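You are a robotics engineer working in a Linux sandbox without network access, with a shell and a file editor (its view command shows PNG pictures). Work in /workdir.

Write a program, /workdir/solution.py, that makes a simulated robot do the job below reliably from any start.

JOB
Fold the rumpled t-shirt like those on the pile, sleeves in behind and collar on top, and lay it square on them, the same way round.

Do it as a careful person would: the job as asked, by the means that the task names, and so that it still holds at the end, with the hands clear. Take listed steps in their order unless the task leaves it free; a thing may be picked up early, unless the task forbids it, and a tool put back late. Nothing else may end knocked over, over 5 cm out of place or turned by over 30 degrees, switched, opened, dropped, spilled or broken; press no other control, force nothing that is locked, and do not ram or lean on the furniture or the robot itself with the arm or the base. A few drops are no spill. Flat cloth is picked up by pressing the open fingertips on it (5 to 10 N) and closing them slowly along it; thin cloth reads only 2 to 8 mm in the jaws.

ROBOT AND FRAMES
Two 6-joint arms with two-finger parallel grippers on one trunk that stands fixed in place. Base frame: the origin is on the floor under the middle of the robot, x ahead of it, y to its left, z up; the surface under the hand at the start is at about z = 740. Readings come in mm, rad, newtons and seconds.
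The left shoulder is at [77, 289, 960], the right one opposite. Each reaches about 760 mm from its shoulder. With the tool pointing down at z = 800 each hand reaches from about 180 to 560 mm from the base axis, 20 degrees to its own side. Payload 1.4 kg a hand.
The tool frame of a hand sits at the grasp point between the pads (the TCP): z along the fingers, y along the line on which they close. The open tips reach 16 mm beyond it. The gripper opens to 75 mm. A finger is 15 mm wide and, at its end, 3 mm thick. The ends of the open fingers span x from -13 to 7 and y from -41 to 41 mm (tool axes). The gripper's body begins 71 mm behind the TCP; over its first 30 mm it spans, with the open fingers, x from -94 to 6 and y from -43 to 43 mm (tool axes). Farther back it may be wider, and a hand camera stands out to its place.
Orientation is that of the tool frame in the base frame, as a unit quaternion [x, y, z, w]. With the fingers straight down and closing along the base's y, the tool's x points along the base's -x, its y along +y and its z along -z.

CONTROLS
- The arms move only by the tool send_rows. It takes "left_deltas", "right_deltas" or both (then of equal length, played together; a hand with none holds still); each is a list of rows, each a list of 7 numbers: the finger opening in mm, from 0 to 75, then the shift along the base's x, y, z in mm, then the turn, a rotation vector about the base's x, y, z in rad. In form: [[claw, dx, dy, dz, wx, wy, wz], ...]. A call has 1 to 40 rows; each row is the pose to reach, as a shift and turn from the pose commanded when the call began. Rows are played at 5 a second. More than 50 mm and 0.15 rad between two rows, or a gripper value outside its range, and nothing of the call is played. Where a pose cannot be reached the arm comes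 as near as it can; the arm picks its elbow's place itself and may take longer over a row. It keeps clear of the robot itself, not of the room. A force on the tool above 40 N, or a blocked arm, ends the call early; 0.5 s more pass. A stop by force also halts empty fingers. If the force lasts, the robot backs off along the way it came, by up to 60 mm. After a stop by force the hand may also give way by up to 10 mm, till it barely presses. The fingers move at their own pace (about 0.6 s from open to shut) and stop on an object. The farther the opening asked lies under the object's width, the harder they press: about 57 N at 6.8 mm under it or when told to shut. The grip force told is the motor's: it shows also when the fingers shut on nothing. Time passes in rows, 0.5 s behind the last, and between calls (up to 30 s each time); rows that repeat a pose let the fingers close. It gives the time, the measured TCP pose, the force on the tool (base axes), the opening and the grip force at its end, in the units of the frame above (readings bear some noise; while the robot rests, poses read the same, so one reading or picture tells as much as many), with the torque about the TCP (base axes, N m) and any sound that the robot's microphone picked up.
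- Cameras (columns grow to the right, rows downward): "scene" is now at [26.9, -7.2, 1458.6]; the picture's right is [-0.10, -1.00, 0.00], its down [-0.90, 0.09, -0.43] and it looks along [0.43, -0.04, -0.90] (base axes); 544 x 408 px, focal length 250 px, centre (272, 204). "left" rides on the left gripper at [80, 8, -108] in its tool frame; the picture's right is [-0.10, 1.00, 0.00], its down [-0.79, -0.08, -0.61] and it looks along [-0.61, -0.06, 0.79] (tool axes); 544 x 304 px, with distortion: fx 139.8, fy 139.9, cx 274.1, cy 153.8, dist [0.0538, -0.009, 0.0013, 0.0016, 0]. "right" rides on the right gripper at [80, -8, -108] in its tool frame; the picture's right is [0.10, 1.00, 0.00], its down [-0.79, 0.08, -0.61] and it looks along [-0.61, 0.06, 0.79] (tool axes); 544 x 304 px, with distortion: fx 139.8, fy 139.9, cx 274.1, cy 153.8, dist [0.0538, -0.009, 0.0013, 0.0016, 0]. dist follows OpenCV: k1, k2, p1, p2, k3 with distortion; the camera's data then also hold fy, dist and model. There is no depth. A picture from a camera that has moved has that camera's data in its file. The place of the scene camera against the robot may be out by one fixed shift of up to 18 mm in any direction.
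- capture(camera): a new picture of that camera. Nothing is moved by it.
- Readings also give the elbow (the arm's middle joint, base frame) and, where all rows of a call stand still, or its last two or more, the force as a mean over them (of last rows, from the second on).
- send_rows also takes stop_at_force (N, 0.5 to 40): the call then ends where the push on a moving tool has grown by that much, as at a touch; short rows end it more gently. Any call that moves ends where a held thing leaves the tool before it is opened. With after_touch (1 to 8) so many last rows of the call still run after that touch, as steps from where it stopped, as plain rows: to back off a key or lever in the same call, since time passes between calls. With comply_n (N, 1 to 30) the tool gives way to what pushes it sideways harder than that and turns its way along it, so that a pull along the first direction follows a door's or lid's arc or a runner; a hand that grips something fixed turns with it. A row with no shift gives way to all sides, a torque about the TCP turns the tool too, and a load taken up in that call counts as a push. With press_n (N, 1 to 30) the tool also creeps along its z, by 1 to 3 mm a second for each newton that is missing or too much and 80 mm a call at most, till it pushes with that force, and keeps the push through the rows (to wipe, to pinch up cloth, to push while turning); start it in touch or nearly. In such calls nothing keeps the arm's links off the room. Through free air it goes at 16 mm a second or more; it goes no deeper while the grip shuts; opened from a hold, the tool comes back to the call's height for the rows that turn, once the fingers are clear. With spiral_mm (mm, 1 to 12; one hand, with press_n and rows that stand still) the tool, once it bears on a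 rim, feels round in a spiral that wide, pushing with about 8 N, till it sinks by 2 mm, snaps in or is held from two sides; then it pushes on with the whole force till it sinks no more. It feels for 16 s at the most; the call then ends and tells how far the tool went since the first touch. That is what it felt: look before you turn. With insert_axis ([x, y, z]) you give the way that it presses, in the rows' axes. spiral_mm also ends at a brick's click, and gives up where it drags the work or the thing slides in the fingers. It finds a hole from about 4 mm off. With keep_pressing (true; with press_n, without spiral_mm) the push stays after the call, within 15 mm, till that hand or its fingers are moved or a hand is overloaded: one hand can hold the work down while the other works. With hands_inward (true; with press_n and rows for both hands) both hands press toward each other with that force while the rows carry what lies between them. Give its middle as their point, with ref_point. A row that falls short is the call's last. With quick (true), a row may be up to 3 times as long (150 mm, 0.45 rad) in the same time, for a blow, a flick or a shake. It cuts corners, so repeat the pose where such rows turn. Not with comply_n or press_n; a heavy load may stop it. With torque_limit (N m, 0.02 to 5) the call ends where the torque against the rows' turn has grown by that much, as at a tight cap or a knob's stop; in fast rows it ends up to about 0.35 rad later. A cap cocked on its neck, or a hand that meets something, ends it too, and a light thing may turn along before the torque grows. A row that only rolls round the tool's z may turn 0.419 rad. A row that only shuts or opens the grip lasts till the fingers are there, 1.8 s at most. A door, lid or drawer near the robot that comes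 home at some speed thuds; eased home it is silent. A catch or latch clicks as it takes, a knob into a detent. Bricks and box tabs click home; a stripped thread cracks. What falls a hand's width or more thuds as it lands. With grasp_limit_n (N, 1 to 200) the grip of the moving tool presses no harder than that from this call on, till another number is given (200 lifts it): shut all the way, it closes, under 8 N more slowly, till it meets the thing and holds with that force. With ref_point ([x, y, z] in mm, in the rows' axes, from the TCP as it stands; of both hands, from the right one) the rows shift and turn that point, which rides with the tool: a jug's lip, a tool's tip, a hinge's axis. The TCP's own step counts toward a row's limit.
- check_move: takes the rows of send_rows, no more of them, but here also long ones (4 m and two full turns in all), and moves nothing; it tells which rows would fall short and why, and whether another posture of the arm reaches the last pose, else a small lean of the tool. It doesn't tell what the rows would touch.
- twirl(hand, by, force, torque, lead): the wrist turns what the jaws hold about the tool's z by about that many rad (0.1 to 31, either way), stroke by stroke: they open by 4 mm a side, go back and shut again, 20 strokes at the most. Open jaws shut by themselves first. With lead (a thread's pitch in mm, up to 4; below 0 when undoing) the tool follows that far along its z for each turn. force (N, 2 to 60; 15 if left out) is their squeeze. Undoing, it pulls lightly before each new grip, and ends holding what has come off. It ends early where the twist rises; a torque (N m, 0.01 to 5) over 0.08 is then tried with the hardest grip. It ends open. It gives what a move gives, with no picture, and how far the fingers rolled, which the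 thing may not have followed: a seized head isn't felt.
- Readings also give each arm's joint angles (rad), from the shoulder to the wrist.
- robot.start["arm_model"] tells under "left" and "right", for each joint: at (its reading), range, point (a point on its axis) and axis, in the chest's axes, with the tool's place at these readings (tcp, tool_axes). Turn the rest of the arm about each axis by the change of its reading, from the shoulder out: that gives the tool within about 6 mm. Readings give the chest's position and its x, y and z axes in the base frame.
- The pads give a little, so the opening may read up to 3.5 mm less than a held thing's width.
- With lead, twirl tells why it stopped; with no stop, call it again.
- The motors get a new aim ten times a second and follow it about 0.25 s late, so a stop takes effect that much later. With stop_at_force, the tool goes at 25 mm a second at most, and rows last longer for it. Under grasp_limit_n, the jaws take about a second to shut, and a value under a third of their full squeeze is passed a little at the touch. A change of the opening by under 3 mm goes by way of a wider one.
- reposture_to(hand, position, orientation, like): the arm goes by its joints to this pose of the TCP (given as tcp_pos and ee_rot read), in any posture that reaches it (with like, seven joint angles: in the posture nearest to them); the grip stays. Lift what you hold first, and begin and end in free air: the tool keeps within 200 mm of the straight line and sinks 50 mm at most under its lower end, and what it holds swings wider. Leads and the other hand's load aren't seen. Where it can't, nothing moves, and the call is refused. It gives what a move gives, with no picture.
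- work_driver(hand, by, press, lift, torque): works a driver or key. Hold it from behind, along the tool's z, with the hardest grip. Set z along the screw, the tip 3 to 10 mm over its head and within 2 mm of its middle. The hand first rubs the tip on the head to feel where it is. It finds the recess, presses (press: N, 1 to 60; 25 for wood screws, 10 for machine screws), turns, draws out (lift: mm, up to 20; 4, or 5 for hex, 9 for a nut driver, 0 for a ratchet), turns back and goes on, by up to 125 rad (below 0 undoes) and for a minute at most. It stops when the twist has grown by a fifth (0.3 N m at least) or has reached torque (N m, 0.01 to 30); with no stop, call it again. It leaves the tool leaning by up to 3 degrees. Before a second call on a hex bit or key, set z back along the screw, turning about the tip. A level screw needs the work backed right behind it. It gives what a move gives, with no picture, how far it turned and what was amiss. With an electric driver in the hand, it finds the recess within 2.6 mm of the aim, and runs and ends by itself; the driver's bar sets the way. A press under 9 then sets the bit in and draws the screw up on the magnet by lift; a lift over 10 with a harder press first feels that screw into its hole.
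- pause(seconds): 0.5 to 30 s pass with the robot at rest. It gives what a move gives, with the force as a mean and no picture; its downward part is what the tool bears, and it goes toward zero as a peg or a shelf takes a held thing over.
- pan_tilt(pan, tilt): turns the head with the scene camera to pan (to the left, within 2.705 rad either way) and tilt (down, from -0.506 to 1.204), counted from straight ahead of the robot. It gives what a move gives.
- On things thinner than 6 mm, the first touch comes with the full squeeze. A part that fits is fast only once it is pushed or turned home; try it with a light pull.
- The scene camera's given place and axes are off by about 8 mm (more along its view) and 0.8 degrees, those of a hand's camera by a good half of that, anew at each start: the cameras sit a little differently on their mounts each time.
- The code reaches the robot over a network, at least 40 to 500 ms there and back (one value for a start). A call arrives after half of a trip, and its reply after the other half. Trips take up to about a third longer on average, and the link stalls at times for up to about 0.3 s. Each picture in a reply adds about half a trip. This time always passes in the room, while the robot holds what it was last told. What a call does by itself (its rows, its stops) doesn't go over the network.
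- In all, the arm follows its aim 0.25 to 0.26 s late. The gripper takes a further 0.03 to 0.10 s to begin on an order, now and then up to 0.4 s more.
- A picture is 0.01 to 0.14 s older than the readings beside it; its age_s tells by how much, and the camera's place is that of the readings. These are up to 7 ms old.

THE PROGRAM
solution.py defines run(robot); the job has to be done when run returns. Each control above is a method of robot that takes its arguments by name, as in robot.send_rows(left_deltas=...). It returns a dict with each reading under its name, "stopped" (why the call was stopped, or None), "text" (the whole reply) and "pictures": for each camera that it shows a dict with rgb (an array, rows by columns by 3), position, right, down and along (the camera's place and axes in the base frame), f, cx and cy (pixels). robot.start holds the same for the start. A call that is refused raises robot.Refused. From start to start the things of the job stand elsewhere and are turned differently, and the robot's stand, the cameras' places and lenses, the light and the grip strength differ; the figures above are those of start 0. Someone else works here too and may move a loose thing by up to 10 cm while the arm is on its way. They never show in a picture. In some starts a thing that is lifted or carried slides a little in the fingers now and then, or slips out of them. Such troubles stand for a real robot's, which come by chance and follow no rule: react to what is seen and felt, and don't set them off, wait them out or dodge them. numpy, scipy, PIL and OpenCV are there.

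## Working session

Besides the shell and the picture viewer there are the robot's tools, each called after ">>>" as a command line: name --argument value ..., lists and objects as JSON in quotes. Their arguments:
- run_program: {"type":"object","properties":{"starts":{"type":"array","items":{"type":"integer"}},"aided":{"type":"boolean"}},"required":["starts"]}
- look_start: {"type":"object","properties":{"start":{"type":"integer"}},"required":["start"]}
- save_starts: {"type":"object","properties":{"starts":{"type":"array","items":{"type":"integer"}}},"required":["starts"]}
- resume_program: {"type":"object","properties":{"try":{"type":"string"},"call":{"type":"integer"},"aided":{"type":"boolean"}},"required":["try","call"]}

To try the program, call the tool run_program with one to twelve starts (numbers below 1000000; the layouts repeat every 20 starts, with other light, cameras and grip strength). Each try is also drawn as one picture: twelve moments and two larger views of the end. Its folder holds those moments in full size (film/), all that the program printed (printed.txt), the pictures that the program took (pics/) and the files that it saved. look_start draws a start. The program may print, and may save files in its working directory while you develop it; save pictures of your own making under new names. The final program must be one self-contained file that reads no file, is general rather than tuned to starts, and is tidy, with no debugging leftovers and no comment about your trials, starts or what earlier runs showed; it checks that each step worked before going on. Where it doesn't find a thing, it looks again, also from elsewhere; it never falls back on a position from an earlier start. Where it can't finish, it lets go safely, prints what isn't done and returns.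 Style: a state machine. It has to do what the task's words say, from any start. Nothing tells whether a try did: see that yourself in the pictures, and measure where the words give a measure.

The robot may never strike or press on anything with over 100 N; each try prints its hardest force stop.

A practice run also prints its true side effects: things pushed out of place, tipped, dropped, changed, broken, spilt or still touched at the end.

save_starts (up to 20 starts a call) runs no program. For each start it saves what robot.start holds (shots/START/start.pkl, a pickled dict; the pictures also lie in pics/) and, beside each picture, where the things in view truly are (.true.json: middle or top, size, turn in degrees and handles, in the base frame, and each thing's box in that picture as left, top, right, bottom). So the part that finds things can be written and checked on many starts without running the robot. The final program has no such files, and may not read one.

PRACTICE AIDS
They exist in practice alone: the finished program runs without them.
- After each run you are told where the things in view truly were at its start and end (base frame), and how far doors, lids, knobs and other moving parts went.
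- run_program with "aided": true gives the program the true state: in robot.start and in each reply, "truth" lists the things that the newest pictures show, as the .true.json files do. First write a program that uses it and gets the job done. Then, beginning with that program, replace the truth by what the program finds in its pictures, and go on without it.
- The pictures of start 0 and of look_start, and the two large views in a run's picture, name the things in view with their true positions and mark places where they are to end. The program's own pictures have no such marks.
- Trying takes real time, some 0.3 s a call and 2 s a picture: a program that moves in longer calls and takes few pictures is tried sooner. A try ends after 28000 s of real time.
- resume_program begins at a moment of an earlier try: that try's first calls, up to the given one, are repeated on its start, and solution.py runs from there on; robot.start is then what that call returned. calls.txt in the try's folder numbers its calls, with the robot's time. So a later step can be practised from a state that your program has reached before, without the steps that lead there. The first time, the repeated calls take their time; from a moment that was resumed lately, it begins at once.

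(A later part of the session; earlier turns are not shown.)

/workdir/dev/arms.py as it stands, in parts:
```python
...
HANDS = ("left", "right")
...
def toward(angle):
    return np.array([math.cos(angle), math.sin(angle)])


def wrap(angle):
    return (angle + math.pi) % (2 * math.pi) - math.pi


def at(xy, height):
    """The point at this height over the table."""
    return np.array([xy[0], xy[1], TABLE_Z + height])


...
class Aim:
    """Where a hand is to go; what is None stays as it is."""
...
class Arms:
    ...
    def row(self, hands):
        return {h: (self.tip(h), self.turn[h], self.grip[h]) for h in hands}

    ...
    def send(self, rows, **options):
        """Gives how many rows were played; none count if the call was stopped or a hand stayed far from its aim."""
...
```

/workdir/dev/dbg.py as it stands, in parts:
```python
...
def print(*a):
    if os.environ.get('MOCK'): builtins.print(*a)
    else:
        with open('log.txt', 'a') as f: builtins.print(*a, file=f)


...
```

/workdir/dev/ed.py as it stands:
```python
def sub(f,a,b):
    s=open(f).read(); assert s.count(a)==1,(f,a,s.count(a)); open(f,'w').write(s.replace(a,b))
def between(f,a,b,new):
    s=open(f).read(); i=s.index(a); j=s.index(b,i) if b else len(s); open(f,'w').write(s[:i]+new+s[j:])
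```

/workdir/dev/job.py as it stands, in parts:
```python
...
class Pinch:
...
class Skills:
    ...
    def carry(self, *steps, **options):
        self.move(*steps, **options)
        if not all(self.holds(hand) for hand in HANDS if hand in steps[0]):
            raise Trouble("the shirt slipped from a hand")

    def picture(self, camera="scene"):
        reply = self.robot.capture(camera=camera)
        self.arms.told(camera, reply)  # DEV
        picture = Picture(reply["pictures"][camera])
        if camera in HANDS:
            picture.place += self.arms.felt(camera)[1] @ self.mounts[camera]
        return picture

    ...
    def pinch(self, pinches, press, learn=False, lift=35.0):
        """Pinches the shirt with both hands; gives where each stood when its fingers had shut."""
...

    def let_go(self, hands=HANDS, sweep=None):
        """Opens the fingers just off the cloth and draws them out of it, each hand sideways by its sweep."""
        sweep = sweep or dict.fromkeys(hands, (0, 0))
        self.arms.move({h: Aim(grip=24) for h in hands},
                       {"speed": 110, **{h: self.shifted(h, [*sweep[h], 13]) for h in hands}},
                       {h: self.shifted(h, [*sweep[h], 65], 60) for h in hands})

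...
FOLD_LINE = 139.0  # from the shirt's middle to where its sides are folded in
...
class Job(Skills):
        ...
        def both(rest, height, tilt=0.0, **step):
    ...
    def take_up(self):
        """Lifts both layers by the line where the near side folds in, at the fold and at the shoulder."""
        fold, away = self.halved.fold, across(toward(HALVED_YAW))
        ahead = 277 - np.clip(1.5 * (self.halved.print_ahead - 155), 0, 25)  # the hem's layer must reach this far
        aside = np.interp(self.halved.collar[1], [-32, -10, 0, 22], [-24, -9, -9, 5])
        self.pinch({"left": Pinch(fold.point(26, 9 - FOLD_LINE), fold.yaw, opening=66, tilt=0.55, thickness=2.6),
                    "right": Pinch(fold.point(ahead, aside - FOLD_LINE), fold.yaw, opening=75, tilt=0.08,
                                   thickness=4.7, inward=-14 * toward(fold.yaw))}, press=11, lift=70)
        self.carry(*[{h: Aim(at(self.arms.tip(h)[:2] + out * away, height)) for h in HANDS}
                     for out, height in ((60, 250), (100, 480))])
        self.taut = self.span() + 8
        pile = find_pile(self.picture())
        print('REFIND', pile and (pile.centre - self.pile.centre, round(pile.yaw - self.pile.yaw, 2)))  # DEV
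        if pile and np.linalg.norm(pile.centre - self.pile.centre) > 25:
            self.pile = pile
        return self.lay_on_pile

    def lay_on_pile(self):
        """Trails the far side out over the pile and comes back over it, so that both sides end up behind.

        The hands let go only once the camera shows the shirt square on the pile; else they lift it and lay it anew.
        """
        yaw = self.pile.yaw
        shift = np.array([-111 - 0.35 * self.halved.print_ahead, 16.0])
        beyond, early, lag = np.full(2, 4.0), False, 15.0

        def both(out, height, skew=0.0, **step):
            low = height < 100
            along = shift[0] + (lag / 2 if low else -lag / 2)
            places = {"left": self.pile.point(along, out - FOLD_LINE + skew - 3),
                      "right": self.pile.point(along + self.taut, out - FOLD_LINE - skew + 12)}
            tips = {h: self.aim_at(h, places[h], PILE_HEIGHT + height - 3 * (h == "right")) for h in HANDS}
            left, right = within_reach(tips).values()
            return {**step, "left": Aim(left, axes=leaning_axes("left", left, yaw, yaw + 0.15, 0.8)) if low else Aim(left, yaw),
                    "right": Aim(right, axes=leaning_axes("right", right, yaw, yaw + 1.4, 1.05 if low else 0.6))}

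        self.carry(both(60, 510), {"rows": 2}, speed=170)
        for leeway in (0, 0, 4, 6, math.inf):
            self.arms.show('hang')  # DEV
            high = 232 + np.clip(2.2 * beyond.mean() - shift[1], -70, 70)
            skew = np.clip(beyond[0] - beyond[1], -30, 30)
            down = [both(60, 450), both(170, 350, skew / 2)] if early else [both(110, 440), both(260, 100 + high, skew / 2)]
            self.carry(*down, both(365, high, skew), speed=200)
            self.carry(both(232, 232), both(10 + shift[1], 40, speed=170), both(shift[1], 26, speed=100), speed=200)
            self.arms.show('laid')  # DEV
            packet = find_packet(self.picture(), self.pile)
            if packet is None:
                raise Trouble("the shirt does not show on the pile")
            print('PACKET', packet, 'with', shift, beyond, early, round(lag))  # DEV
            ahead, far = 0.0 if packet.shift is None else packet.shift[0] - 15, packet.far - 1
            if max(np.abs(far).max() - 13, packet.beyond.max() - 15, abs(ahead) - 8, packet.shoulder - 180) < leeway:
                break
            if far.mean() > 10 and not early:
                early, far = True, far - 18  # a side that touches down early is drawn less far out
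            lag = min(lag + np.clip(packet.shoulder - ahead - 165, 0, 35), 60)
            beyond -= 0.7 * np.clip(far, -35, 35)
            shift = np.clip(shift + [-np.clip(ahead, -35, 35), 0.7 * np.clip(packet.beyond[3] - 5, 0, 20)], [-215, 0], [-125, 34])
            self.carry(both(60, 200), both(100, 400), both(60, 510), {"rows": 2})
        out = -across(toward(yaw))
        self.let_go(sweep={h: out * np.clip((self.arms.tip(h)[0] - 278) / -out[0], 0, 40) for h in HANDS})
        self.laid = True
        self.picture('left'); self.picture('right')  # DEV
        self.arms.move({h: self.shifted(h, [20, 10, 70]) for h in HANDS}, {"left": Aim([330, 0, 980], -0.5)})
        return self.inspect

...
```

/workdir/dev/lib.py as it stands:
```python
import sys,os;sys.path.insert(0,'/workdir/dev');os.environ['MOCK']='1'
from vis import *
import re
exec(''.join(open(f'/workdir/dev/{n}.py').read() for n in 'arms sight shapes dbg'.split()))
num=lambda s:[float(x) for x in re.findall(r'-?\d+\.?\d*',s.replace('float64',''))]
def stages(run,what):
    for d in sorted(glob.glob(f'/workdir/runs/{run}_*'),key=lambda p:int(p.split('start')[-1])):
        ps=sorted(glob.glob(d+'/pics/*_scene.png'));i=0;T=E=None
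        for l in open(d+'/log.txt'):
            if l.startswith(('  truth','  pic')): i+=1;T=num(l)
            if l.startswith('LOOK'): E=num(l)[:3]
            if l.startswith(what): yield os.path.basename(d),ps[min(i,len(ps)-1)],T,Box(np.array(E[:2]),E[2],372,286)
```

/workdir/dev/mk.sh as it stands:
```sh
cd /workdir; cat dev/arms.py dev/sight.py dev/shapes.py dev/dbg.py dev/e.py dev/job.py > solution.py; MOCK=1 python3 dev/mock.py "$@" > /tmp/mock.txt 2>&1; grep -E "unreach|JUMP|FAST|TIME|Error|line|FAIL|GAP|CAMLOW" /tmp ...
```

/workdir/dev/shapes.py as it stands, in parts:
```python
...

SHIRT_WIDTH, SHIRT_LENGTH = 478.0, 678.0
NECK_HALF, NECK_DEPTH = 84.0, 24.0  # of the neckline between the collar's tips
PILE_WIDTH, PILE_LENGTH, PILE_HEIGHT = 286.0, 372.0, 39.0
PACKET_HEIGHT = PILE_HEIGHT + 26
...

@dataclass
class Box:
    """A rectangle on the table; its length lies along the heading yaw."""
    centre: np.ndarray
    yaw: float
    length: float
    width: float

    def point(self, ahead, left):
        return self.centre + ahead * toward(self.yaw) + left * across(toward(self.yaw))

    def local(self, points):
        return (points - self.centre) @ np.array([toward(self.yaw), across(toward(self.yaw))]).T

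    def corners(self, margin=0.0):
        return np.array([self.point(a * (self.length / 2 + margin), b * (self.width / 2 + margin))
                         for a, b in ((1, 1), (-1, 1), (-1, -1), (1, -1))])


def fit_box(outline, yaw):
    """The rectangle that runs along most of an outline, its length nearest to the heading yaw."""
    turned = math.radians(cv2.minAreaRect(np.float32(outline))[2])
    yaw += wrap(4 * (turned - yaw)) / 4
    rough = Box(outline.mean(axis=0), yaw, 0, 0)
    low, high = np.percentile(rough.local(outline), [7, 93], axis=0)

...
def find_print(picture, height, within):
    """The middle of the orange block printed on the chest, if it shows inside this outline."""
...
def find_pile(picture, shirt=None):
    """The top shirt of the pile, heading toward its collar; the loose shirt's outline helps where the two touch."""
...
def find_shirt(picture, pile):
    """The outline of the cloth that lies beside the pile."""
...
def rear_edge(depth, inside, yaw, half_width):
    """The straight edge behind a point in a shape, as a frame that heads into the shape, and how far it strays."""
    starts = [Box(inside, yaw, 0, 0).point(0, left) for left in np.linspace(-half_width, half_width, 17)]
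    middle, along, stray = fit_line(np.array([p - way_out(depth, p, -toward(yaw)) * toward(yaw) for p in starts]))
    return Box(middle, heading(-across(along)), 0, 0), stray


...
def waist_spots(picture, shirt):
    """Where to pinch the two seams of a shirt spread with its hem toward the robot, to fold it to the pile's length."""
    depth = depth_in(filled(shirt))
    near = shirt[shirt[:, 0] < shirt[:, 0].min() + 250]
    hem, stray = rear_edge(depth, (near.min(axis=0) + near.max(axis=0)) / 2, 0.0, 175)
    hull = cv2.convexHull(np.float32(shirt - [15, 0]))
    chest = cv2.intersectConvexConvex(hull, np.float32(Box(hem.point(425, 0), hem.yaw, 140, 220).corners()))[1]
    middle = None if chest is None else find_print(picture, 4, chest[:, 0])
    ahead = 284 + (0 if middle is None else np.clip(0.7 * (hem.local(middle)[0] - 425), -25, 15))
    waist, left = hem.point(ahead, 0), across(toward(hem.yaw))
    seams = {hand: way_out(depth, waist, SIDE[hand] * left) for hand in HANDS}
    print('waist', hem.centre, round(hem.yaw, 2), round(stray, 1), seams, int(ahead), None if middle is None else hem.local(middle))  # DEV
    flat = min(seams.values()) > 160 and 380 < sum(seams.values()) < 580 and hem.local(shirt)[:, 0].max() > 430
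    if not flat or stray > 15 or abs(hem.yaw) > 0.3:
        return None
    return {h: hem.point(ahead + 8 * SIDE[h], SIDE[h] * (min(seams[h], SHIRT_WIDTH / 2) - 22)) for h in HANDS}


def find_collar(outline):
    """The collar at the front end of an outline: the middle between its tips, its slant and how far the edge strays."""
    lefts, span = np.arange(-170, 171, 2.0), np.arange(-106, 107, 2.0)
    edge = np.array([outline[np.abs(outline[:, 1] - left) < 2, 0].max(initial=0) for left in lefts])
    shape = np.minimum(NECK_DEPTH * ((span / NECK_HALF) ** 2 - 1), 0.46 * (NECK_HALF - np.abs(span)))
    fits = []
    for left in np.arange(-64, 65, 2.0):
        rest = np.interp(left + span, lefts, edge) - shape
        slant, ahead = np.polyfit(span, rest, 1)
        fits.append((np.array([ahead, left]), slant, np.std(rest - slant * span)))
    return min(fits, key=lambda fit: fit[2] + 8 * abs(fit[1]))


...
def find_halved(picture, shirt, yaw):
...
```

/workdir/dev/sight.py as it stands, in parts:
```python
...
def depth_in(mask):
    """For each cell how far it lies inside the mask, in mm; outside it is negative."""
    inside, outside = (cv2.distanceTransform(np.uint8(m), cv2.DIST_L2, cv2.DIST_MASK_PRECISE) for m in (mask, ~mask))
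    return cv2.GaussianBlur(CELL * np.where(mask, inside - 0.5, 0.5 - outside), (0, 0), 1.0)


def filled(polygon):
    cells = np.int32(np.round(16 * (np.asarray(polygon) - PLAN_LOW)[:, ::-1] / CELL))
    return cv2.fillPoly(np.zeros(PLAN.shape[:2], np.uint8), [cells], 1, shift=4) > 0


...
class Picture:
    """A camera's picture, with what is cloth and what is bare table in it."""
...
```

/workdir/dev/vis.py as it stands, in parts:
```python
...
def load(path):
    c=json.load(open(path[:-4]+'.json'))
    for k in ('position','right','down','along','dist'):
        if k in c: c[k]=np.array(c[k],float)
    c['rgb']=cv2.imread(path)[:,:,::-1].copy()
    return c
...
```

View /workdir/view/t.png

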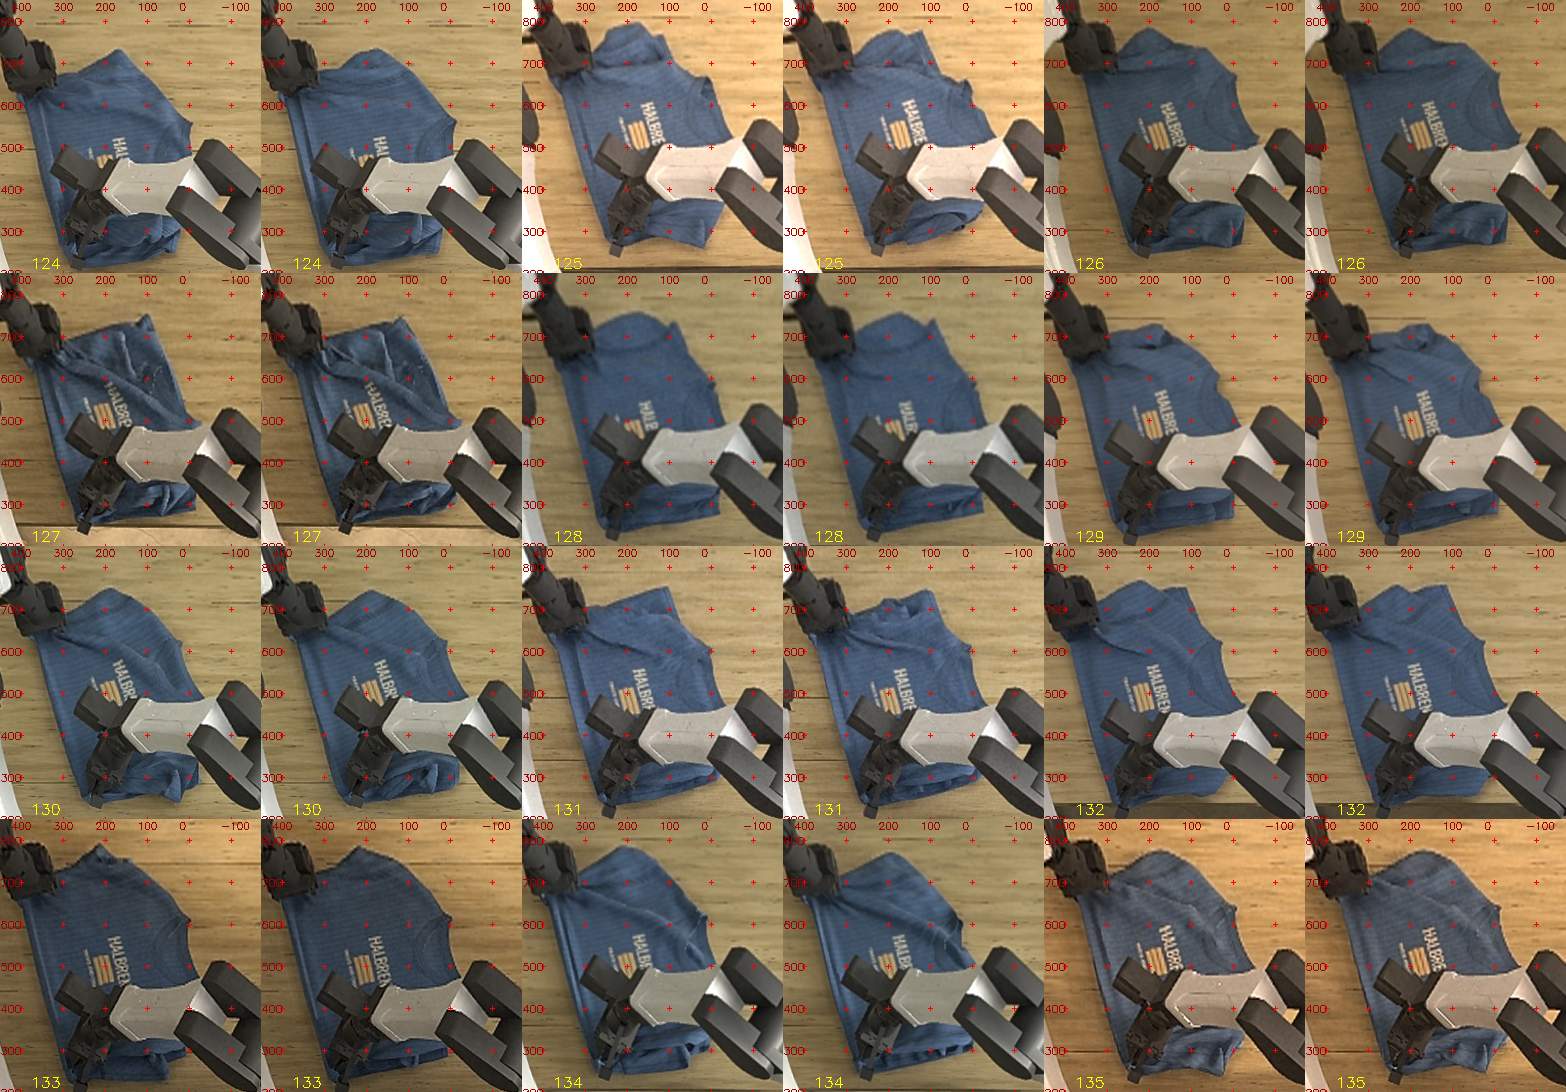

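```bash
cd /workdir && cat > dev/t_tip.py <<'E'
import sys;sys.path.insert(0,'/workdir/dev')
import lib
from lib import *
import builtins,pickle
lib.print=lambda *a:None
D=[]
for run in ('032','033','036','037'):
    H={d:(p,T,E) for d,p,T,E in stages(run,'halved')}
    for d,(p,T,E) in H.items():
        fin=None;off={};cl={}
        for l in open(f'/workdir/runs/{d}/log.txt'):
            if l.startswith('  PILE'): Pl=num(l)
            if l.startswith('  truth'): T=num(l)
            if l.startswith('  reg'): off[l[6]]=np.array(num(l)[:4])
            if l.startswith('closed'): cl[l[7]]=num(l)[:2]+off[l[7]][2:]
            if l.startswith('FINAL'):
                a=np.radians(Pl[3]);fin=Box(np.array(Pl[:2]),a,0,0).local(np.array(T[12:14]));F=num(l)
        if fin is None: continue
        P=Picture(load(p));sh=find_shirt(P,E);h=find_halved(P,sh,-1.32)
        D.append((d,h.fold.local(sh),h.fold.local(cl['r']),fin,F))
pickle.dump(D,open('/tmp/D.pkl','wb'))
E
python3 dev/t_tip.py; cat > /tmp/t.py <<'E'
import pickle,numpy as np,cv2
D=pickle.load(open('/tmp/D.pkl','rb'))
def fc(outline,lo,hi,pen):
    lefts, span = np.arange(-200, 171, 2.0), np.arange(lo, hi, 2.0)
    edge = np.array([outline[np.abs(outline[:, 1] - left) < 2, 0].max(initial=0) for left in lefts])
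    shape = np.minimum(24 * ((span / 84) ** 2 - 1), 0.46 * (84 - np.abs(span)))
    fits = []
    for left in np.arange(-64, 65, 2.0):
        rest = np.interp(left + span, lefts, edge) - shape
        slant, ahead = np.polyfit(span, rest, 1)
        fits.append((left, slant, np.std(rest - slant * span),ahead-84*slant))
    return min(fits, key=lambda fit: fit[2] + pen * abs(fit[1]))
y=np.array([d[3][1] for d in D]);pin=np.array([d[2][1] for d in D])
for a in ((-106,107,8),(-120,-20,4),(-114,-50,3),(-130,10,4)):
    F=np.array([fc(d[1],*a) for d in D]);x=F[:,0]
    for name,A in (('lat',np.c_[np.ones(len(x)),x-pin-135]),('lat,pin',np.c_[np.ones(len(x)),x,pin+135]),('all',np.c_[np.ones(len(x)),x,pin+135,F[:,1],F[:,3]-[d[2][0] for d in D]-110])):
        c=np.linalg.lstsq(A,y,rcond=None)[0];print(a,name,c.round(2),np.std(y-A@c).round(1),np.std(y).round(1))
im=np.zeros((6*170,7*220,3),np.uint8)
for i,d in enumerate(sorted(D,key=lambda d:d[3][1])):
    o=np.array([i%7*220+110,i//7*170+165]);px=lambda q:np.int32(o-np.array(q)[...,::-1]*.37)
    cv2.polylines(im,[px(d[1])],True,(255,255,255));cv2.circle(im,tuple(map(int,px(d[2]))),3,(0,0,255),-1);cv2.line(im,tuple(map(int,o)),tuple(map(int,o-[0,150])),(0,120,0))
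    cv2.putText(im,d[0][-3:]+' %d'%d[3][1],tuple(map(int,o-[50,20])),0,0.5,(0,255,255))
cv2.imwrite('/workdir/view/t.png',im)
E
python3 /tmp/t.py
```

```text
(-106, 107, 8) lat [ 0.53 -0.27] 18.2 18.8
(-106, 107, 8) lat,pin [ 0.72 -0.3   0.49] 18.1 18.8
(-106, 107, 8) all [  -6.93   -0.62    0.19 -111.1    -0.12] 16.7 18.8
(-120, -20, 4) lat [-7.94  0.52] 17.4 18.8
(-120, -20, 4) lat,pin [-8.44  0.55 -0.75] 17.3 18.8
(-120, -20, 4) all [-15.88   0.73  -0.61  76.96  -0.12] 16.7 18.8
(-114, -50, 3) lat [-8.19  0.52] 17.3 18.8
(-114, -50, 3) lat,pin [-8.74  0.56 -0.77] 17.2 18.8
(-114, -50, 3) all [-13.56   0.69  -0.7   52.2   -0.1 ] 16.9 18.8
(-130, 10, 4) lat [-8.38  0.53] 17.3 18.8
(-130, 10, 4) lat,pin [-8.92  0.57 -0.78] 17.2 18.8
(-130, 10, 4) all [-13.42   0.7   -0.68  58.18  -0.09] 16.9 18.8
```

View /workdir/view/t.png

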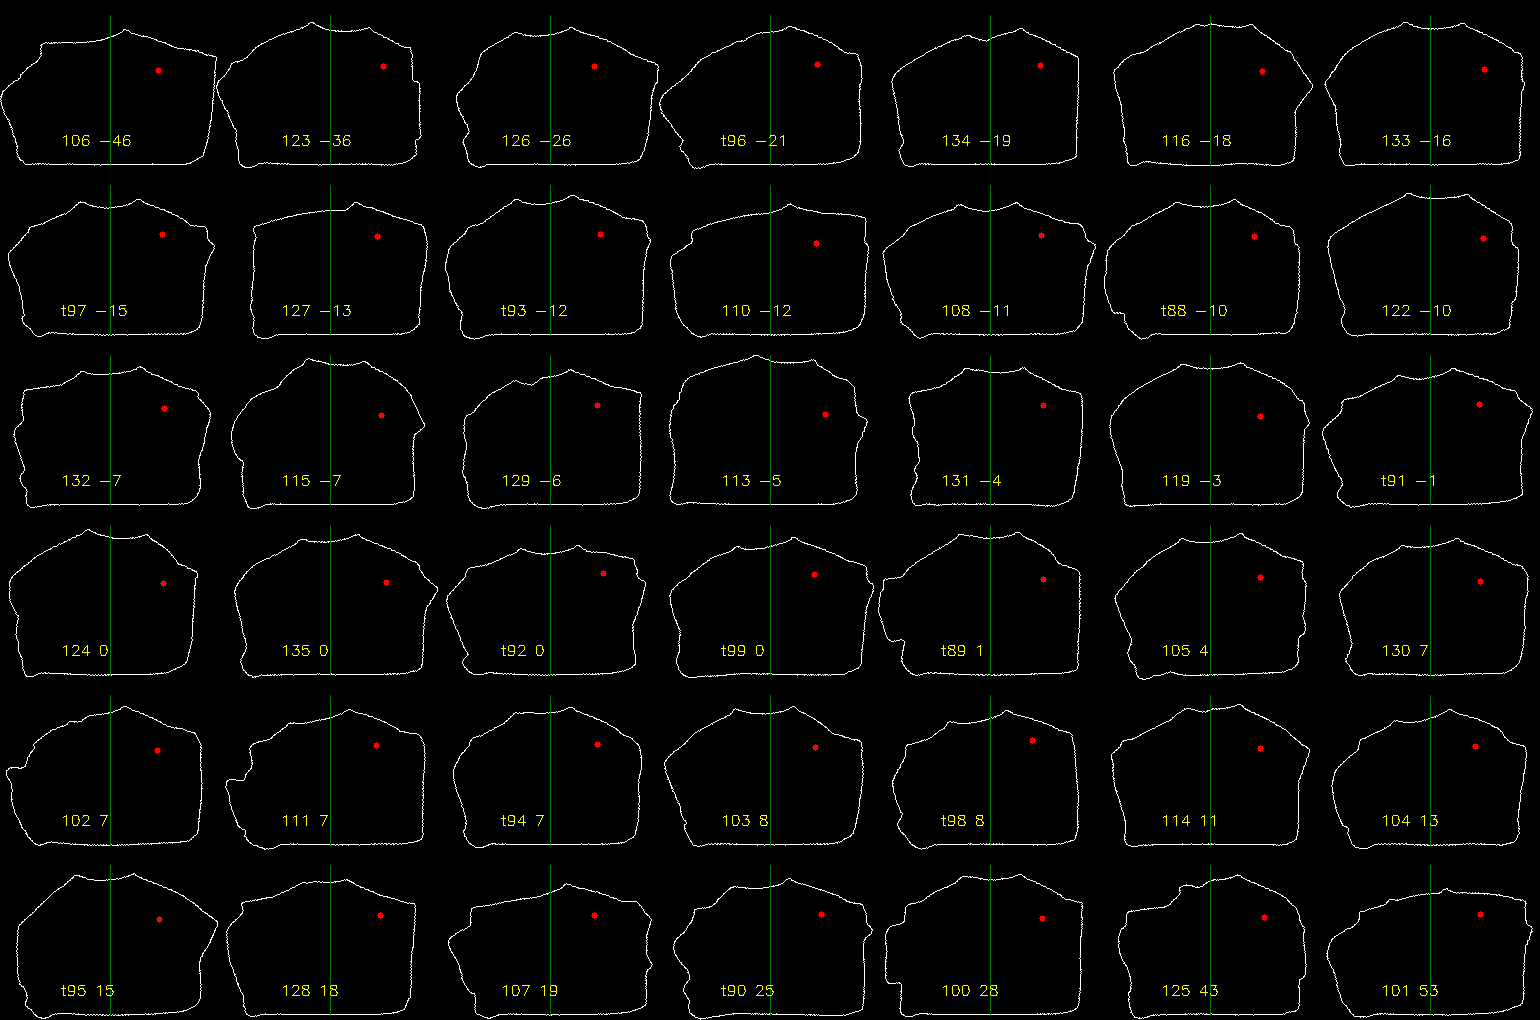

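```bash
cd /workdir && cat > /tmp/t.py <<'E'
import pickle,numpy as np
D=pickle.load(open('/tmp/D.pkl','rb'))
def tip(o):
    n=o[np.abs(o[:,1]+78)<62];return n[n[:,0]>n[:,0].max()-4].mean(axis=0)
T=np.array([tip(d[1]) for d in D]);y=np.array([d[3][1] for d in D]);pin=np.array([d[2][1] for d in D])
print([(d[0][-3:],*map(int,t),int(d[3][1])) for d,t in zip(D,T)])
A=np.c_[np.ones(len(y)),T[:,1]+75,pin+135];c=np.linalg.lstsq(A,y,rcond=None)[0];print(c,np.std(y-A@c),T[-19:].mean(0),T[-12:].mean(0),pin[-12:].mean(),np.median(y[-19:]))
E
python3 /tmp/t.py; cat dev/mock.py | head -80
```

```text
[('t88', 364, -65, -10), ('t89', 384, -74, 1), ('t90', 367, -50, 25), ('t91', 368, -63, -1), ('t92', 349, -75, 0), ('t93', 377, -60, -12), ('t94', 370, -54, 7), ('t95', 379, -64, 15), ('t96', 372, -56, -21), ('t97', 365, -76, -15), ('t98', 361, -46, 8), ('t99', 370, -64, 0), ('100', 378, -80, 28), ('101', 339, -42, 53), ('102', 373, -42, 7), ('103', 372, -62, 8), ('104', 364, -53, 13), ('105', 381, -80, 4), ('106', 364, -42, -46), ('107', 353, -47, 19), ('108', 356, -70, -11), ('110', 352, -54, -12), ('111', 365, -54, 7), ('113', 391, -114, -5), ('114', 379, -77, 11), ('115', 386, -93, -7), ('116', 378, -72, -18), ('119', 382, -82, -3), ('122', 379, -98, -10), ('123', 369, -102, -36), ('124', 378, -97, 0), ('125', 377, -74, 43), ('126', 370, -57, -26), ('127', 356, -71, -13), ('128', 364, -40, 18), ('129', 364, -56, -6), ('130', 368, -73, 7), ('131', 369, -90, -4), ('132', 372, -81, -7), ('133', 382, -88, -16), ('134', 367, -84, -19), ('135', 378, -72, 0)]
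[-3.74838387  0.53710244 -0.68385372] 17.439118682076327 [374.55904722 -80.51192186] [370.7843077  -74.05870301] -139.19179741139456 -6.61538953969355
# replays the scene pictures of an earlier run by state, to check reach, jumps and gaps
import os,pickle,json,sys,importlib.util,glob,numpy as np
sys.path.insert(0,'/workdir/dev')
from vis import load
from scipy.spatial.transform import Rotation as R
class Robot:
    class Refused(Exception): pass
    def __init__(s,k):
        s.start=pickle.load(open(f'/workdir/shots/{k}/start.pkl','rb'));s.t=0;s.now=dict(s.start);s.S=sorted(glob.glob(f'/workdir/runs/017_start{k}/pics/*scene.png'));s.n={}
    def send_rows(s,**k):
        for h in('left','right'):
            if h+'_deltas' in k:
                a=np.array([[0]*7]+k[h+'_deltas']);d=np.linalg.norm(np.diff(a[:,1:4],axis=0),axis=1).max();n=len(a)-1
                if d>(150 if k.get('quick') else 50): print('TOO FAST',d)
                s.now[h+'_tcp_pos']=list(s.now[h+'_tcp_pos']+a[-1,1:4]);s.now[h+'_ee_rot']=list((R.from_rotvec(a[-1,4:])*R.from_quat(s.now[h+'_ee_rot'])).as_quat());s.now[h+'_opening']=max(5,a[-1,0])
        s.t+=n*0.2+0.5
        return {**s.now,'time_s':round(s.t,1)}
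    def capture(s,camera):
        if camera!='scene': return s.now
        f=sys._getframe()
        while f.f_back.f_code.co_name!='run': f=f.f_back
        st=f.f_code.co_name;i=s.n[st]=s.n.get(st,-1)+1
        L=dict(survey=[1],spread=[1,4],take_seams=[4],halve=[6],fetch_pile=[8],take_up=[8],brush_sleeve=[8],lay_on_pile=[-2],inspect=[-2],return_pile=[-1,1]).get(st,[-2])
        return {**s.now,'pictures':{'scene':load(s.S[L[min(i,len(L)-1)]])}}
    def __getattr__(s,n): return lambda **k:s.now
for k in sys.argv[1:]:
    sp=importlib.util.spec_from_file_location('s','/workdir/solution.py');m=importlib.util.module_from_spec(sp);sys.modules['s']=m;sp.loader.exec_module(m)
    look=m.Skills.look
    def look2(s):
        p=s.pile;look(s)
        if sys._getframe(1).f_code.co_name=='fetch_pile':
            s.pile=p
    m.Skills.look=look2;lay=m.Job.lay_on_pile
    def lay_on_pile(s):
        if os.environ.get('P'): x,y,a=eval(os.environ['P']);s.pile=m.Box(np.array([x,y],float),a,372,286)
        return lay(s)
    m.Job.lay_on_pile=lay_on_pile
    r=Robot(int(k));m.run(r);print('TIME',r.t)
```

```bash
cd /workdir && python3 - <<'E'
import sys;sys.path.insert(0,'dev')
from ed import *
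S,J='dev/shapes.py','dev/job.py'
sub(S,'NECK_HALF, NECK_DEPTH = 84.0, 24.0  # of the neckline between the collar\'s tips\n','')
sub(S,'SHIRT_WIDTH, SHIRT_LENGTH = 478.0, 678.0','SHIRT_WIDTH, NECK_HALF = 478.0, 74.0')
sub(S,'ahead = 284 + (','ahead = 282 + (')
between(S,'def find_collar','@dataclass\nclass Packet','''@dataclass
class Halved:
    """A shirt folded once, print up: a frame on its fold behind the print, and two places in that frame."""
    fold: Box
    collar_tip: np.ndarray  # the right one
    print_ahead: float


def find_halved(picture, shirt, yaw):
    depth, middle = depth_in(filled(shirt)), find_print(picture, 8, shirt)
    if middle is None:
        return None
    fold, stray = rear_edge(depth, middle - 40 * toward(yaw), yaw, 130)
    ahead, left = fold.local(middle)
    fold.centre = fold.point(0, left)
    edge = fold.local(shirt)
    edge = edge[np.abs(edge[:, 1] + NECK_HALF) < 64]
    if stray > 10 or abs(wrap(fold.yaw - yaw)) > 0.3 or abs(edge[:, 0].max(initial=0) - PILE_LENGTH) > 60:
        return None
    collar_tip = edge[edge[:, 0] > edge[:, 0].max() - 4].mean(axis=0)
    print('halved', fold.centre, round(fold.yaw, 2), 'stray', round(stray, 1), 'print', int(ahead), 'collar', collar_tip + [0, 74], 0, 0)  # DEV
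    return Halved(fold, collar_tip, ahead)


''')
between(J,'        aside = np.interp','        pile = find_pile(self.picture())','''        aside = np.clip(0.7 * (self.halved.collar_tip[1] + NECK_HALF), -14, 16)
        self.pinch({"left": Pinch(fold.point(24, 6 + 0.3 * aside - FOLD_LINE), fold.yaw, opening=66, tilt=0.55, thickness=2.6),
                    "right": Pinch(fold.point(ahead, aside - 9 - FOLD_LINE), fold.yaw, opening=75, tilt=0.08,
                                   thickness=4.7, inward=-14 * toward(fold.yaw))}, press=11, lift=70)
        self.carry(*[{h: Aim(at(self.arms.tip(h)[:2] + out * away, height)) for h in HANDS}
                     for out, height in ((60, 250), (100, 490))])
        self.taut = self.span() + 8
        self.shake(away)
''')
sub(J,'    def let_go(self','''    def shake(self, direction):
        """Shakes the hanging shirt, so that a sleeve that lies on its upper edge drops."""
        jerks = [[*(out * direction), up] for out, up in ((50, 0), (-40, 0), (50, 0), (-40, -40), (0, 25), (0, -40), (0, 0), (0, 0))]
        pose = self.arms.row(HANDS)
        self.arms.send([{h: (tip + jerk, axes, grip) for h, (tip, axes, grip) in pose.items()} for jerk in jerks], quick=True)

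    def let_go(self''')
sub(J,'shift = np.array([-111 - 0.35','shift = np.array([-108 - 0.35')
sub(J,'beyond, early, lag = np.full(2, 4.0), False, 15.0','beyond, lag = np.zeros(2), 15.0')
sub(J,'self.carry(both(60, 510), {"rows": 2}, speed=170)','self.carry(both(25, 510), {"rows": 2}, speed=170)')
sub(J,'high = 232 + np.clip','high = 252 + np.clip')
between(J,'            down = [both','            self.carry(both(232','            self.carry(both(25, 460), both(115, 325, skew / 2), both(365, high, skew), speed=200)\n')
sub(J,"shift, beyond, early, round(lag))","shift, beyond, round(lag))")
sub(J,'packet.shift[0] - 15','packet.shift[0] - 12')
between(J,'            if far.mean() > 10 and not early','            lag = min','')
sub(J,'both(100, 400), both(60, 510), {"rows": 2})','both(100, 400), both(25, 510), {"rows": 2})')
E
sh dev/mk.sh 16; for p in "(470,-374,-1.17)" "(460,-370,-0.83)" "(585,-370,-1.17)" "(585,-370,-0.83)"; do echo $p; P=$p sh dev/mk.sh 16 | grep -vE "CAMLOW|UTC"; done
```

```text
  CAMLOW left 763 [668.3  85.7 755. ]
  CAMLOW left 773 [668.3  85.7 775. ]
  GAP 17 [3 1 9] [663.4 366.3 827. ] [255. 266. 827.]
  JUMP left [ 398.4  239.6 1190. ] [ 10.7 -19.8  22.3  -2.5   9.9   4. ]
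  JUMP left [ 437.1  249.5 1255. ] [ -5.7  14.2 -25.1  10.8  -5.3  -2.2]
  JUMP left [ 437.1  249.5 1190. ] [  0.   -7.5  21.8 -14.4   0.    0. ]
  JUMP right [ 468.5   18.6 1230. ] [  4.  -23.1  31.   -7.8   3.8   1.5]
  JUMP right [ 555.7   40.9 1230. ] [ -4.   23.1 -31.    7.8  -3.8  -1.5]
  JUMP right [ 468.5   18.6 1190. ] [  4.  -26.1  43.7 -17.6   3.8   1.5]
  JUMP right [ 507.3   28.5 1255. ] [ -2.   15.6 -34.9  19.2  -1.9  -0.8]
  JUMP right [ 507.3   28.5 1190. ] [  0.   -7.1  25.3 -18.2   0.    0. ]
  CAMLOW left 765 [ 339.6 -341.2  805. ]
  CAMLOW left 767 [ 349.1 -335.3  805. ]
  CAMLOW left 768 [ 354.8 -331.6  805. ]
  CAMLOW left 769 [ 354.5 -331.1  805. ]
  CAMLOW left 769 [ 354.1 -330.5  805. ]
  CAMLOW left 769 [ 319.1 -349.8  870. ]
TIME 173.29999999999995
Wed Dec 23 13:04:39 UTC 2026
(470,-374,-1.17)
  GAP 17 [3 1 9] [663.4 366.3 827. ] [255. 266. 827.]
  JUMP left [ 398.4  239.6 1190. ] [ 10.7 -19.8  22.3  -2.5   9.9   4. ]
  JUMP left [ 437.1  249.5 1255. ] [ -5.7  14.2 -25.1  10.8  -5.3  -2.2]
  JUMP left [ 437.1  249.5 1190. ] [  0.   -7.5  21.8 -14.4   0.    0. ]
  JUMP right [ 468.5   18.6 1230. ] [  4.  -23.1  31.   -7.8   3.8   1.5]
  JUMP right [ 555.7   40.9 1230. ] [ -4.   23.1 -31.    7.8  -3.8  -1.5]
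  JUMP right [ 468.5   18.6 1190. ] [  4.  -26.1  43.7 -17.6   3.8   1.5]
  JUMP right [ 507.3   28.5 1255. ] [ -2.   15.6 -34.9  19.2  -1.9  -0.8]
  JUMP right [ 507.3   28.5 1190. ] [  0.   -7.1  25.3 -18.2   0.    0. ]
FAIL return_pile the pile does not go back to its place
  unreachable right [ 634.3 -841.8  905.1] -0.02 [-44.2  87.2  20.1 -14.4  90.   16.7]
  unreachable right [ 648.1 -851.4  901.5] -0.1 [-44.1  90.4   5.4 -11.9  90.   18.3]
  unreachable right [ 668.  -865.3  896.3] -0.18 [-43.9  90.9  -8.4 -12.5  90.   20.6]
  unreachable right [ 692.3 -882.2  890. ] -0.28 [-43.7  91.6 -25.3 -13.1  90.   23.4]
  unreachable right [ 692.3 -882.2  858.3] -0.29 [-43.7  94.6 -26.4 -16.2  90.   23.4]
  unreachable right [ 692.3 -882.2  826.7] -0.3 [-43.7  97.7 -28.4 -19.3  90.   23.4]
  unreachable right [ 692.3 -882.2  795. ] -0.32 [-43.7 100.7 -31.5 -22.3  90.   23.4]
  unreachable right [ 691.8 -880.9  783.5] -0.32 [-43.7 101.8 -32.1 -23.4  90.   23.5]
  unreachable right [ 691.2 -879.7  772.1] -0.32 [-43.7 102.9 -32.8 -24.5  90.   23.5]
  unreachable right [ 690.7 -878.4  760.8] -0.33 [-43.6 104.  -33.7 -25.6  90.   23.5]
  unreachable right [ 690.3 -877.6  754. ] -0.33 [-43.6 102.7 -34.1 -19.6  90.   23.5]
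  unreachable right [ 687.2 -870.3  751. ] -0.31 [-43.4 103.1 -30.5 -20.1  90.   23.7]
  unreachable right [ 679.  -851.1  751. ] -0.25 [-42.8 103.6 -19.9 -20.5  90.   24.3]
  unreachable right [ 670.8 -831.9  751. ] -0.19 [-42.3 104.   -9.4 -21.   90.   24.9]
  unreachable right [ 653.8 -822.8  751. ] -0.13 [-42.7 104.6   0.9 -21.6  90.   27.7]
  unreachable right [ 636.9 -813.7  751. ] -0.07 [-43.2 105.3  11.2 -22.3  90.   30.5]
  unreachable right [  326.7 -1046.5   890. ] -0.06 [-71.6  91.9  13.  -13.4  90.   25.6]
  unreachable right [  326.7 -1046.5   858.3] -0.06 [-71.6  95.3  11.7 -16.9  90.   25.6]
  unreachable right [  326.7 -1046.5   826.7] -0.08 [-71.6  98.8   9.4 -20.4  90.   25.6]
  unreachable right [  326.7 -1046.5   795. ] -0.1 [-71.6 102.2   6.  -23.7  90.   25.6]
  unreachable right [  326.9 -1045.1   783.5] -0.1 [-71.6 103.4   5.2 -25.   90.   25.6]
  unreachable right [  327.  -1044.1   775.5] -0.11 [-71.5 102.    4.6 -19.   90.   25.6]
  unreachable right [  327.2 -1042.9   765.5] -0.11 [-71.5 103.1   3.9 -20.1  90.   25.7]
  unreachable right [  327.3 -1041.6   754. ] -0.12 [-71.5 104.3   3.  -21.3  90.   25.7]
(460,-370,-0.83)
  GAP 17 [3 1 9] [663.4 366.3 827. ] [255. 266. 827.]
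  JUMP left [ 398.4  239.6 1190. ] [ 10.7 -19.8  22.3  -2.5   9.9   4. ]
  JUMP left [ 437.1  249.5 1255. ] [ -5.7  14.2 -25.1  10.8  -5.3  -2.2]
  JUMP left [ 437.1  249.5 1190. ] [  0.   -7.5  21.8 -14.4   0.    0. ]
  JUMP right [ 468.5   18.6 1230. ] [  4.  -23.1  31.   -7.8   3.8   1.5]
  JUMP right [ 555.7   40.9 1230. ] [ -4.   23.1 -31.    7.8  -3.8  -1.5]
  JUMP right [ 468.5   18.6 1190. ] [  4.  -26.1  43.7 -17.6   3.8   1.5]
  JUMP right [ 507.3   28.5 1255. ] [ -2.   15.6 -34.9  19.2  -1.9  -0.8]
  JUMP right [ 507.3   28.5 1190. ] [  0.   -7.1  25.3 -18.2   0.    0. ]
  GAP -32 [13  6  0] [ 265.3 -351.8  805. ] [ 452.6 -518.6  802. ]
  GAP -17 [0 6 0] [ 265.  -339.1  838.6] [ 452.3 -505.9  835.6]
  GAP -28 [14  6  0] [ 247.2 -321.   805. ] [ 434.5 -487.8  802. ]
  GAP -4 [0 6 0] [ 248.6 -311.9  839.8] [ 435.8 -478.6  836.8]
  GAP -19 [13  6  0] [ 243.3 -305.5  805. ] [ 430.5 -472.2  802. ]
  GAP 4 [0 6 0] [ 245.5 -299.5  839.7] [ 432.6 -466.2  836.7]
  GAP -16 [13  6  0] [ 245.2 -303.7  805. ] [ 432.4 -470.4  802. ]
  GAP 6 [0 6 0] [ 247.  -298.1  839.7] [ 434.2 -464.8  836.7]
  GAP -16 [0 6 0] [ 245.2 -303.7  805. ] [ 432.4 -470.4  802. ]
  GAP 22 [0 6 1] [ 255.4 -298.6  905.4] [ 413.  -492.4  902.4]
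FAIL return_pile the pile does not go back to its place
  unreachable right [  318.4 -1055.    915.1] -0.08 [-70.8  88.7   9.9 -10.3  90.   -5.8]
  unreachable right [  321.6 -1073.    911.6] -0.14 [-71.1  89.1  -0.4 -10.6  90.   -4.3]
  unreachable right [  325.9 -1097.2   907. ] -0.22 [-71.4  89.6 -14.3 -11.1  90.   -2.3]
  unreachable right [  331.2 -1126.8   901.3] -0.32 [-71.8  90.1 -31.4 -11.7  90.    0.2]
  unreachable right [  336.5 -1156.2   895.6] -0.41 [-72.2  90.6 -48.4 -12.2  90.    2.6]
  unreachable right [  341.7 -1185.6   890. ] -0.51 [-72.6  91.1 -65.4 -12.6  90.    5.1]
  unreachable right [  341.7 -1185.6   858.3] -0.52 [-72.6  93.8 -66.3 -15.4  90.    5.1]
  unreachable right [  341.7 -1185.6   826.7] -0.53 [-72.6  96.6 -68.1 -18.1  90.    5.1]
  unreachable right [  341.7 -1185.6   795. ] -0.54 [-72.6  99.3 -70.7 -20.8  90.    5.1]
  unreachable right [  341.4 -1184.    781.3] -0.55 [-72.6 100.5 -71.1 -22.   90.    5.1]
  unreachable right [  341.  -1182.4   767.7] -0.55 [-72.6 101.6 -71.7 -23.2  90.    5.1]
  unreachable right [  340.6 -1180.8   754. ] -0.56 [-72.6 102.8 -72.5 -24.4  90.    5.1]
  unreachable right [  338.9 -1173.    751. ] -0.53 [-72.5 103.2 -68.5 -24.8  90.    5.2]
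  unreachable right [  334.4 -1152.7   751. ] -0.46 [-72.4 103.7 -57.  -25.2  90.    5.3]
  unreachable right [  329.8 -1132.4   751. ] -0.4 [-72.3 104.1 -45.5 -25.7  90.    5.4]
(585,-370,-1.17)
  GAP 17 [3 1 9] [663.4 366.3 827. ] [255. 266. 827.]
  JUMP left [ 398.4  239.6 1190. ] [ 10.7 -19.8  22.3  -2.5   9.9   4. ]
  JUMP left [ 437.1  249.5 1255. ] [ -5.7  14.2 -25.1  10.8  -5.3  -2.2]
  JUMP left [ 437.1  249.5 1190. ] [  0.   -7.5  21.8 -14.4   0.    0. ]
  JUMP right [ 468.5   18.6 1230. ] [  4.  -23.1  31.   -7.8   3.8   1.5]
  JUMP right [ 555.7   40.9 1230. ] [ -4.   23.1 -31.    7.8  -3.8  -1.5]
  JUMP right [ 468.5   18.6 1190. ] [  4.  -26.1  43.7 -17.6   3.8   1.5]
  JUMP right [ 507.3   28.5 1255. ] [ -2.   15.6 -34.9  19.2  -1.9  -0.8]
  JUMP right [ 507.3   28.5 1190. ] [  0.   -7.1  25.3 -18.2   0.    0. ]
FAIL return_pile the pile does not go back to its place
  unreachable right [  365.9 -1035.2   940.3] -0.07 [-66.4  86.2  10.5  -7.7  90.  -20.1]
  unreachable right [  374.2 -1064.    936.1] -0.17 [-66.7  86.8  -6.4  -8.3  90.  -18.7]
  unreachable right [  382.4 -1092.7   931.9] -0.27 [-67.1  87.3 -23.3  -8.9  90.  -17.3]
  unreachable right [  390.6 -1121.4   927.7] -0.37 [-67.4  87.8 -40.3  -9.3  90.  -15.8]
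  unreachable right [  398.8 -1150.1   923.5] -0.47 [-67.6  88.2 -57.2  -9.8  90.  -14.4]
  unreachable right [  407.  -1178.8   919.3] -0.56 [-67.9  88.6 -74.2 -10.2  90.  -12.9]
  unreachable right [  415.2 -1207.3   915.1] -0.66 [-68.1  89.  -91.1 -10.5  90.  -11.4]
  unreachable right [  423.4 -1235.9   910.9] -0.76 [ -68.4   89.3 -108.   -10.9   90.    -9.8]
  unreachable right [  431.5 -1264.4   906.7] -0.86 [ -68.6   89.6 -125.   -11.2   90.    -8.3]
  unreachable right [  439.7 -1293.    902.5] -0.96 [ -68.8   89.9 -141.9  -11.5   90.    -6.8]
  unreachable right [  447.8 -1321.5   898.3] -1.06 [ -69.    90.2 -158.9  -11.8   90.    -5.2]
  unreachable right [  456.  -1349.9   894.2] -1.16 [ -69.2   90.5 -175.8  -12.    90.    -3.7]
  unreachable right [  464.1 -1378.4   890. ] -1.25 [ -69.4   90.7 -192.7  -12.3   90.    -2.1]
  unreachable right [  464.1 -1378.4   858.3] -1.26 [ -69.4   92.8 -193.4  -14.3   90.    -2.1]
(585,-370,-0.83)
  GAP 17 [3 1 9] [663.4 366.3 827. ] [255. 266. 827.]
  JUMP left [ 398.4  239.6 1190. ] [ 10.7 -19.8  22.3  -2.5   9.9   4. ]
  JUMP left [ 437.1  249.5 1255. ] [ -5.7  14.2 -25.1  10.8  -5.3  -2.2]
  JUMP left [ 437.1  249.5 1190. ] [  0.   -7.5  21.8 -14.4   0.    0. ]
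  JUMP right [ 468.5   18.6 1230. ] [  4.  -23.1  31.   -7.8   3.8   1.5]
  JUMP right [ 555.7   40.9 1230. ] [ -4.   23.1 -31.    7.8  -3.8  -1.5]
  JUMP right [ 468.5   18.6 1190. ] [  4.  -26.1  43.7 -17.6   3.8   1.5]
  JUMP right [ 507.3   28.5 1255. ] [ -2.   15.6 -34.9  19.2  -1.9  -0.8]
  JUMP right [ 507.3   28.5 1190. ] [  0.   -7.1  25.3 -18.2   0.    0. ]
FAIL return_pile the pile does not go back to its place
  unreachable right [  401.4 -1025.4   901.6] -0.09 [-65.1  90.2   7.8 -11.7  90.    6.7]
  unreachable right [  409.6 -1047.8   896.3] -0.17 [-65.4  90.7  -5.8 -12.3  90.    9.1]
  unreachable right [  419.7 -1075.1   890. ] -0.26 [-65.7  91.3 -22.5 -12.9  90.   12. ]
  unreachable right [  419.7 -1075.1   858.3] -0.27 [-65.7  94.4 -23.5 -16.   90.   12. ]
  unreachable right [  419.7 -1075.1   826.7] -0.28 [-65.7  97.5 -25.5 -19.1  90.   12. ]
  unreachable right [  419.7 -1075.1   795. ] -0.3 [-65.7 100.6 -28.5 -22.1  90.   12. ]
  unreachable right [  419.3 -1073.4   781.3] -0.3 [-65.7 101.9 -29.1 -23.5  90.   12. ]
  unreachable right [  419.  -1071.8   767.7] -0.31 [-65.6 103.2 -30.  -24.8  90.   12.1]
  unreachable right [  418.6 -1070.2   754. ] -0.31 [-65.6 104.5 -31.  -26.1  90.   12.1]
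  unreachable right [  417.8 -1066.6   752.6] -0.3 [-65.6 102.7 -29.2 -19.7  90.   12.1]
  unreachable right [  416.9 -1062.5   751. ] -0.29 [-65.5 103.  -27.1 -20.   90.   12.2]
  unreachable right [  412.3 -1042.1   751. ] -0.23 [-65.2 103.5 -15.8 -20.4  90.   12.5]
  unreachable right [  407.8 -1021.8   751. ] -0.16 [-64.9 104.   -4.5 -21.   90.   12.8]
  unreachable right [  406.1 -1003.7   751. ] -0.1 [-64.5 104.5   4.9 -21.4  90.   14.1]
  unreachable right [ 404.5 -987.4  751. ] -0.06 [-64.2 104.9  13.4 -21.9  90.   15.2]
  unreachable right [    8.1 -1081.6   825.2] -0.03 [-94.5  97.1  18.  -22.1  90.   13.2]
  unreachable right [    8.1 -1081.6   795. ] -0.07 [-94.5 102.1  11.4 -23.6  90.   13.2]
  unreachable right [    8.5 -1080.3   783.5] -0.07 [-94.5 103.3  10.7 -24.9  90.   13.3]
  unreachable right [    8.9 -1079.    772.1] -0.08 [-94.4 104.6   9.8 -26.1  90.   13.3]
```

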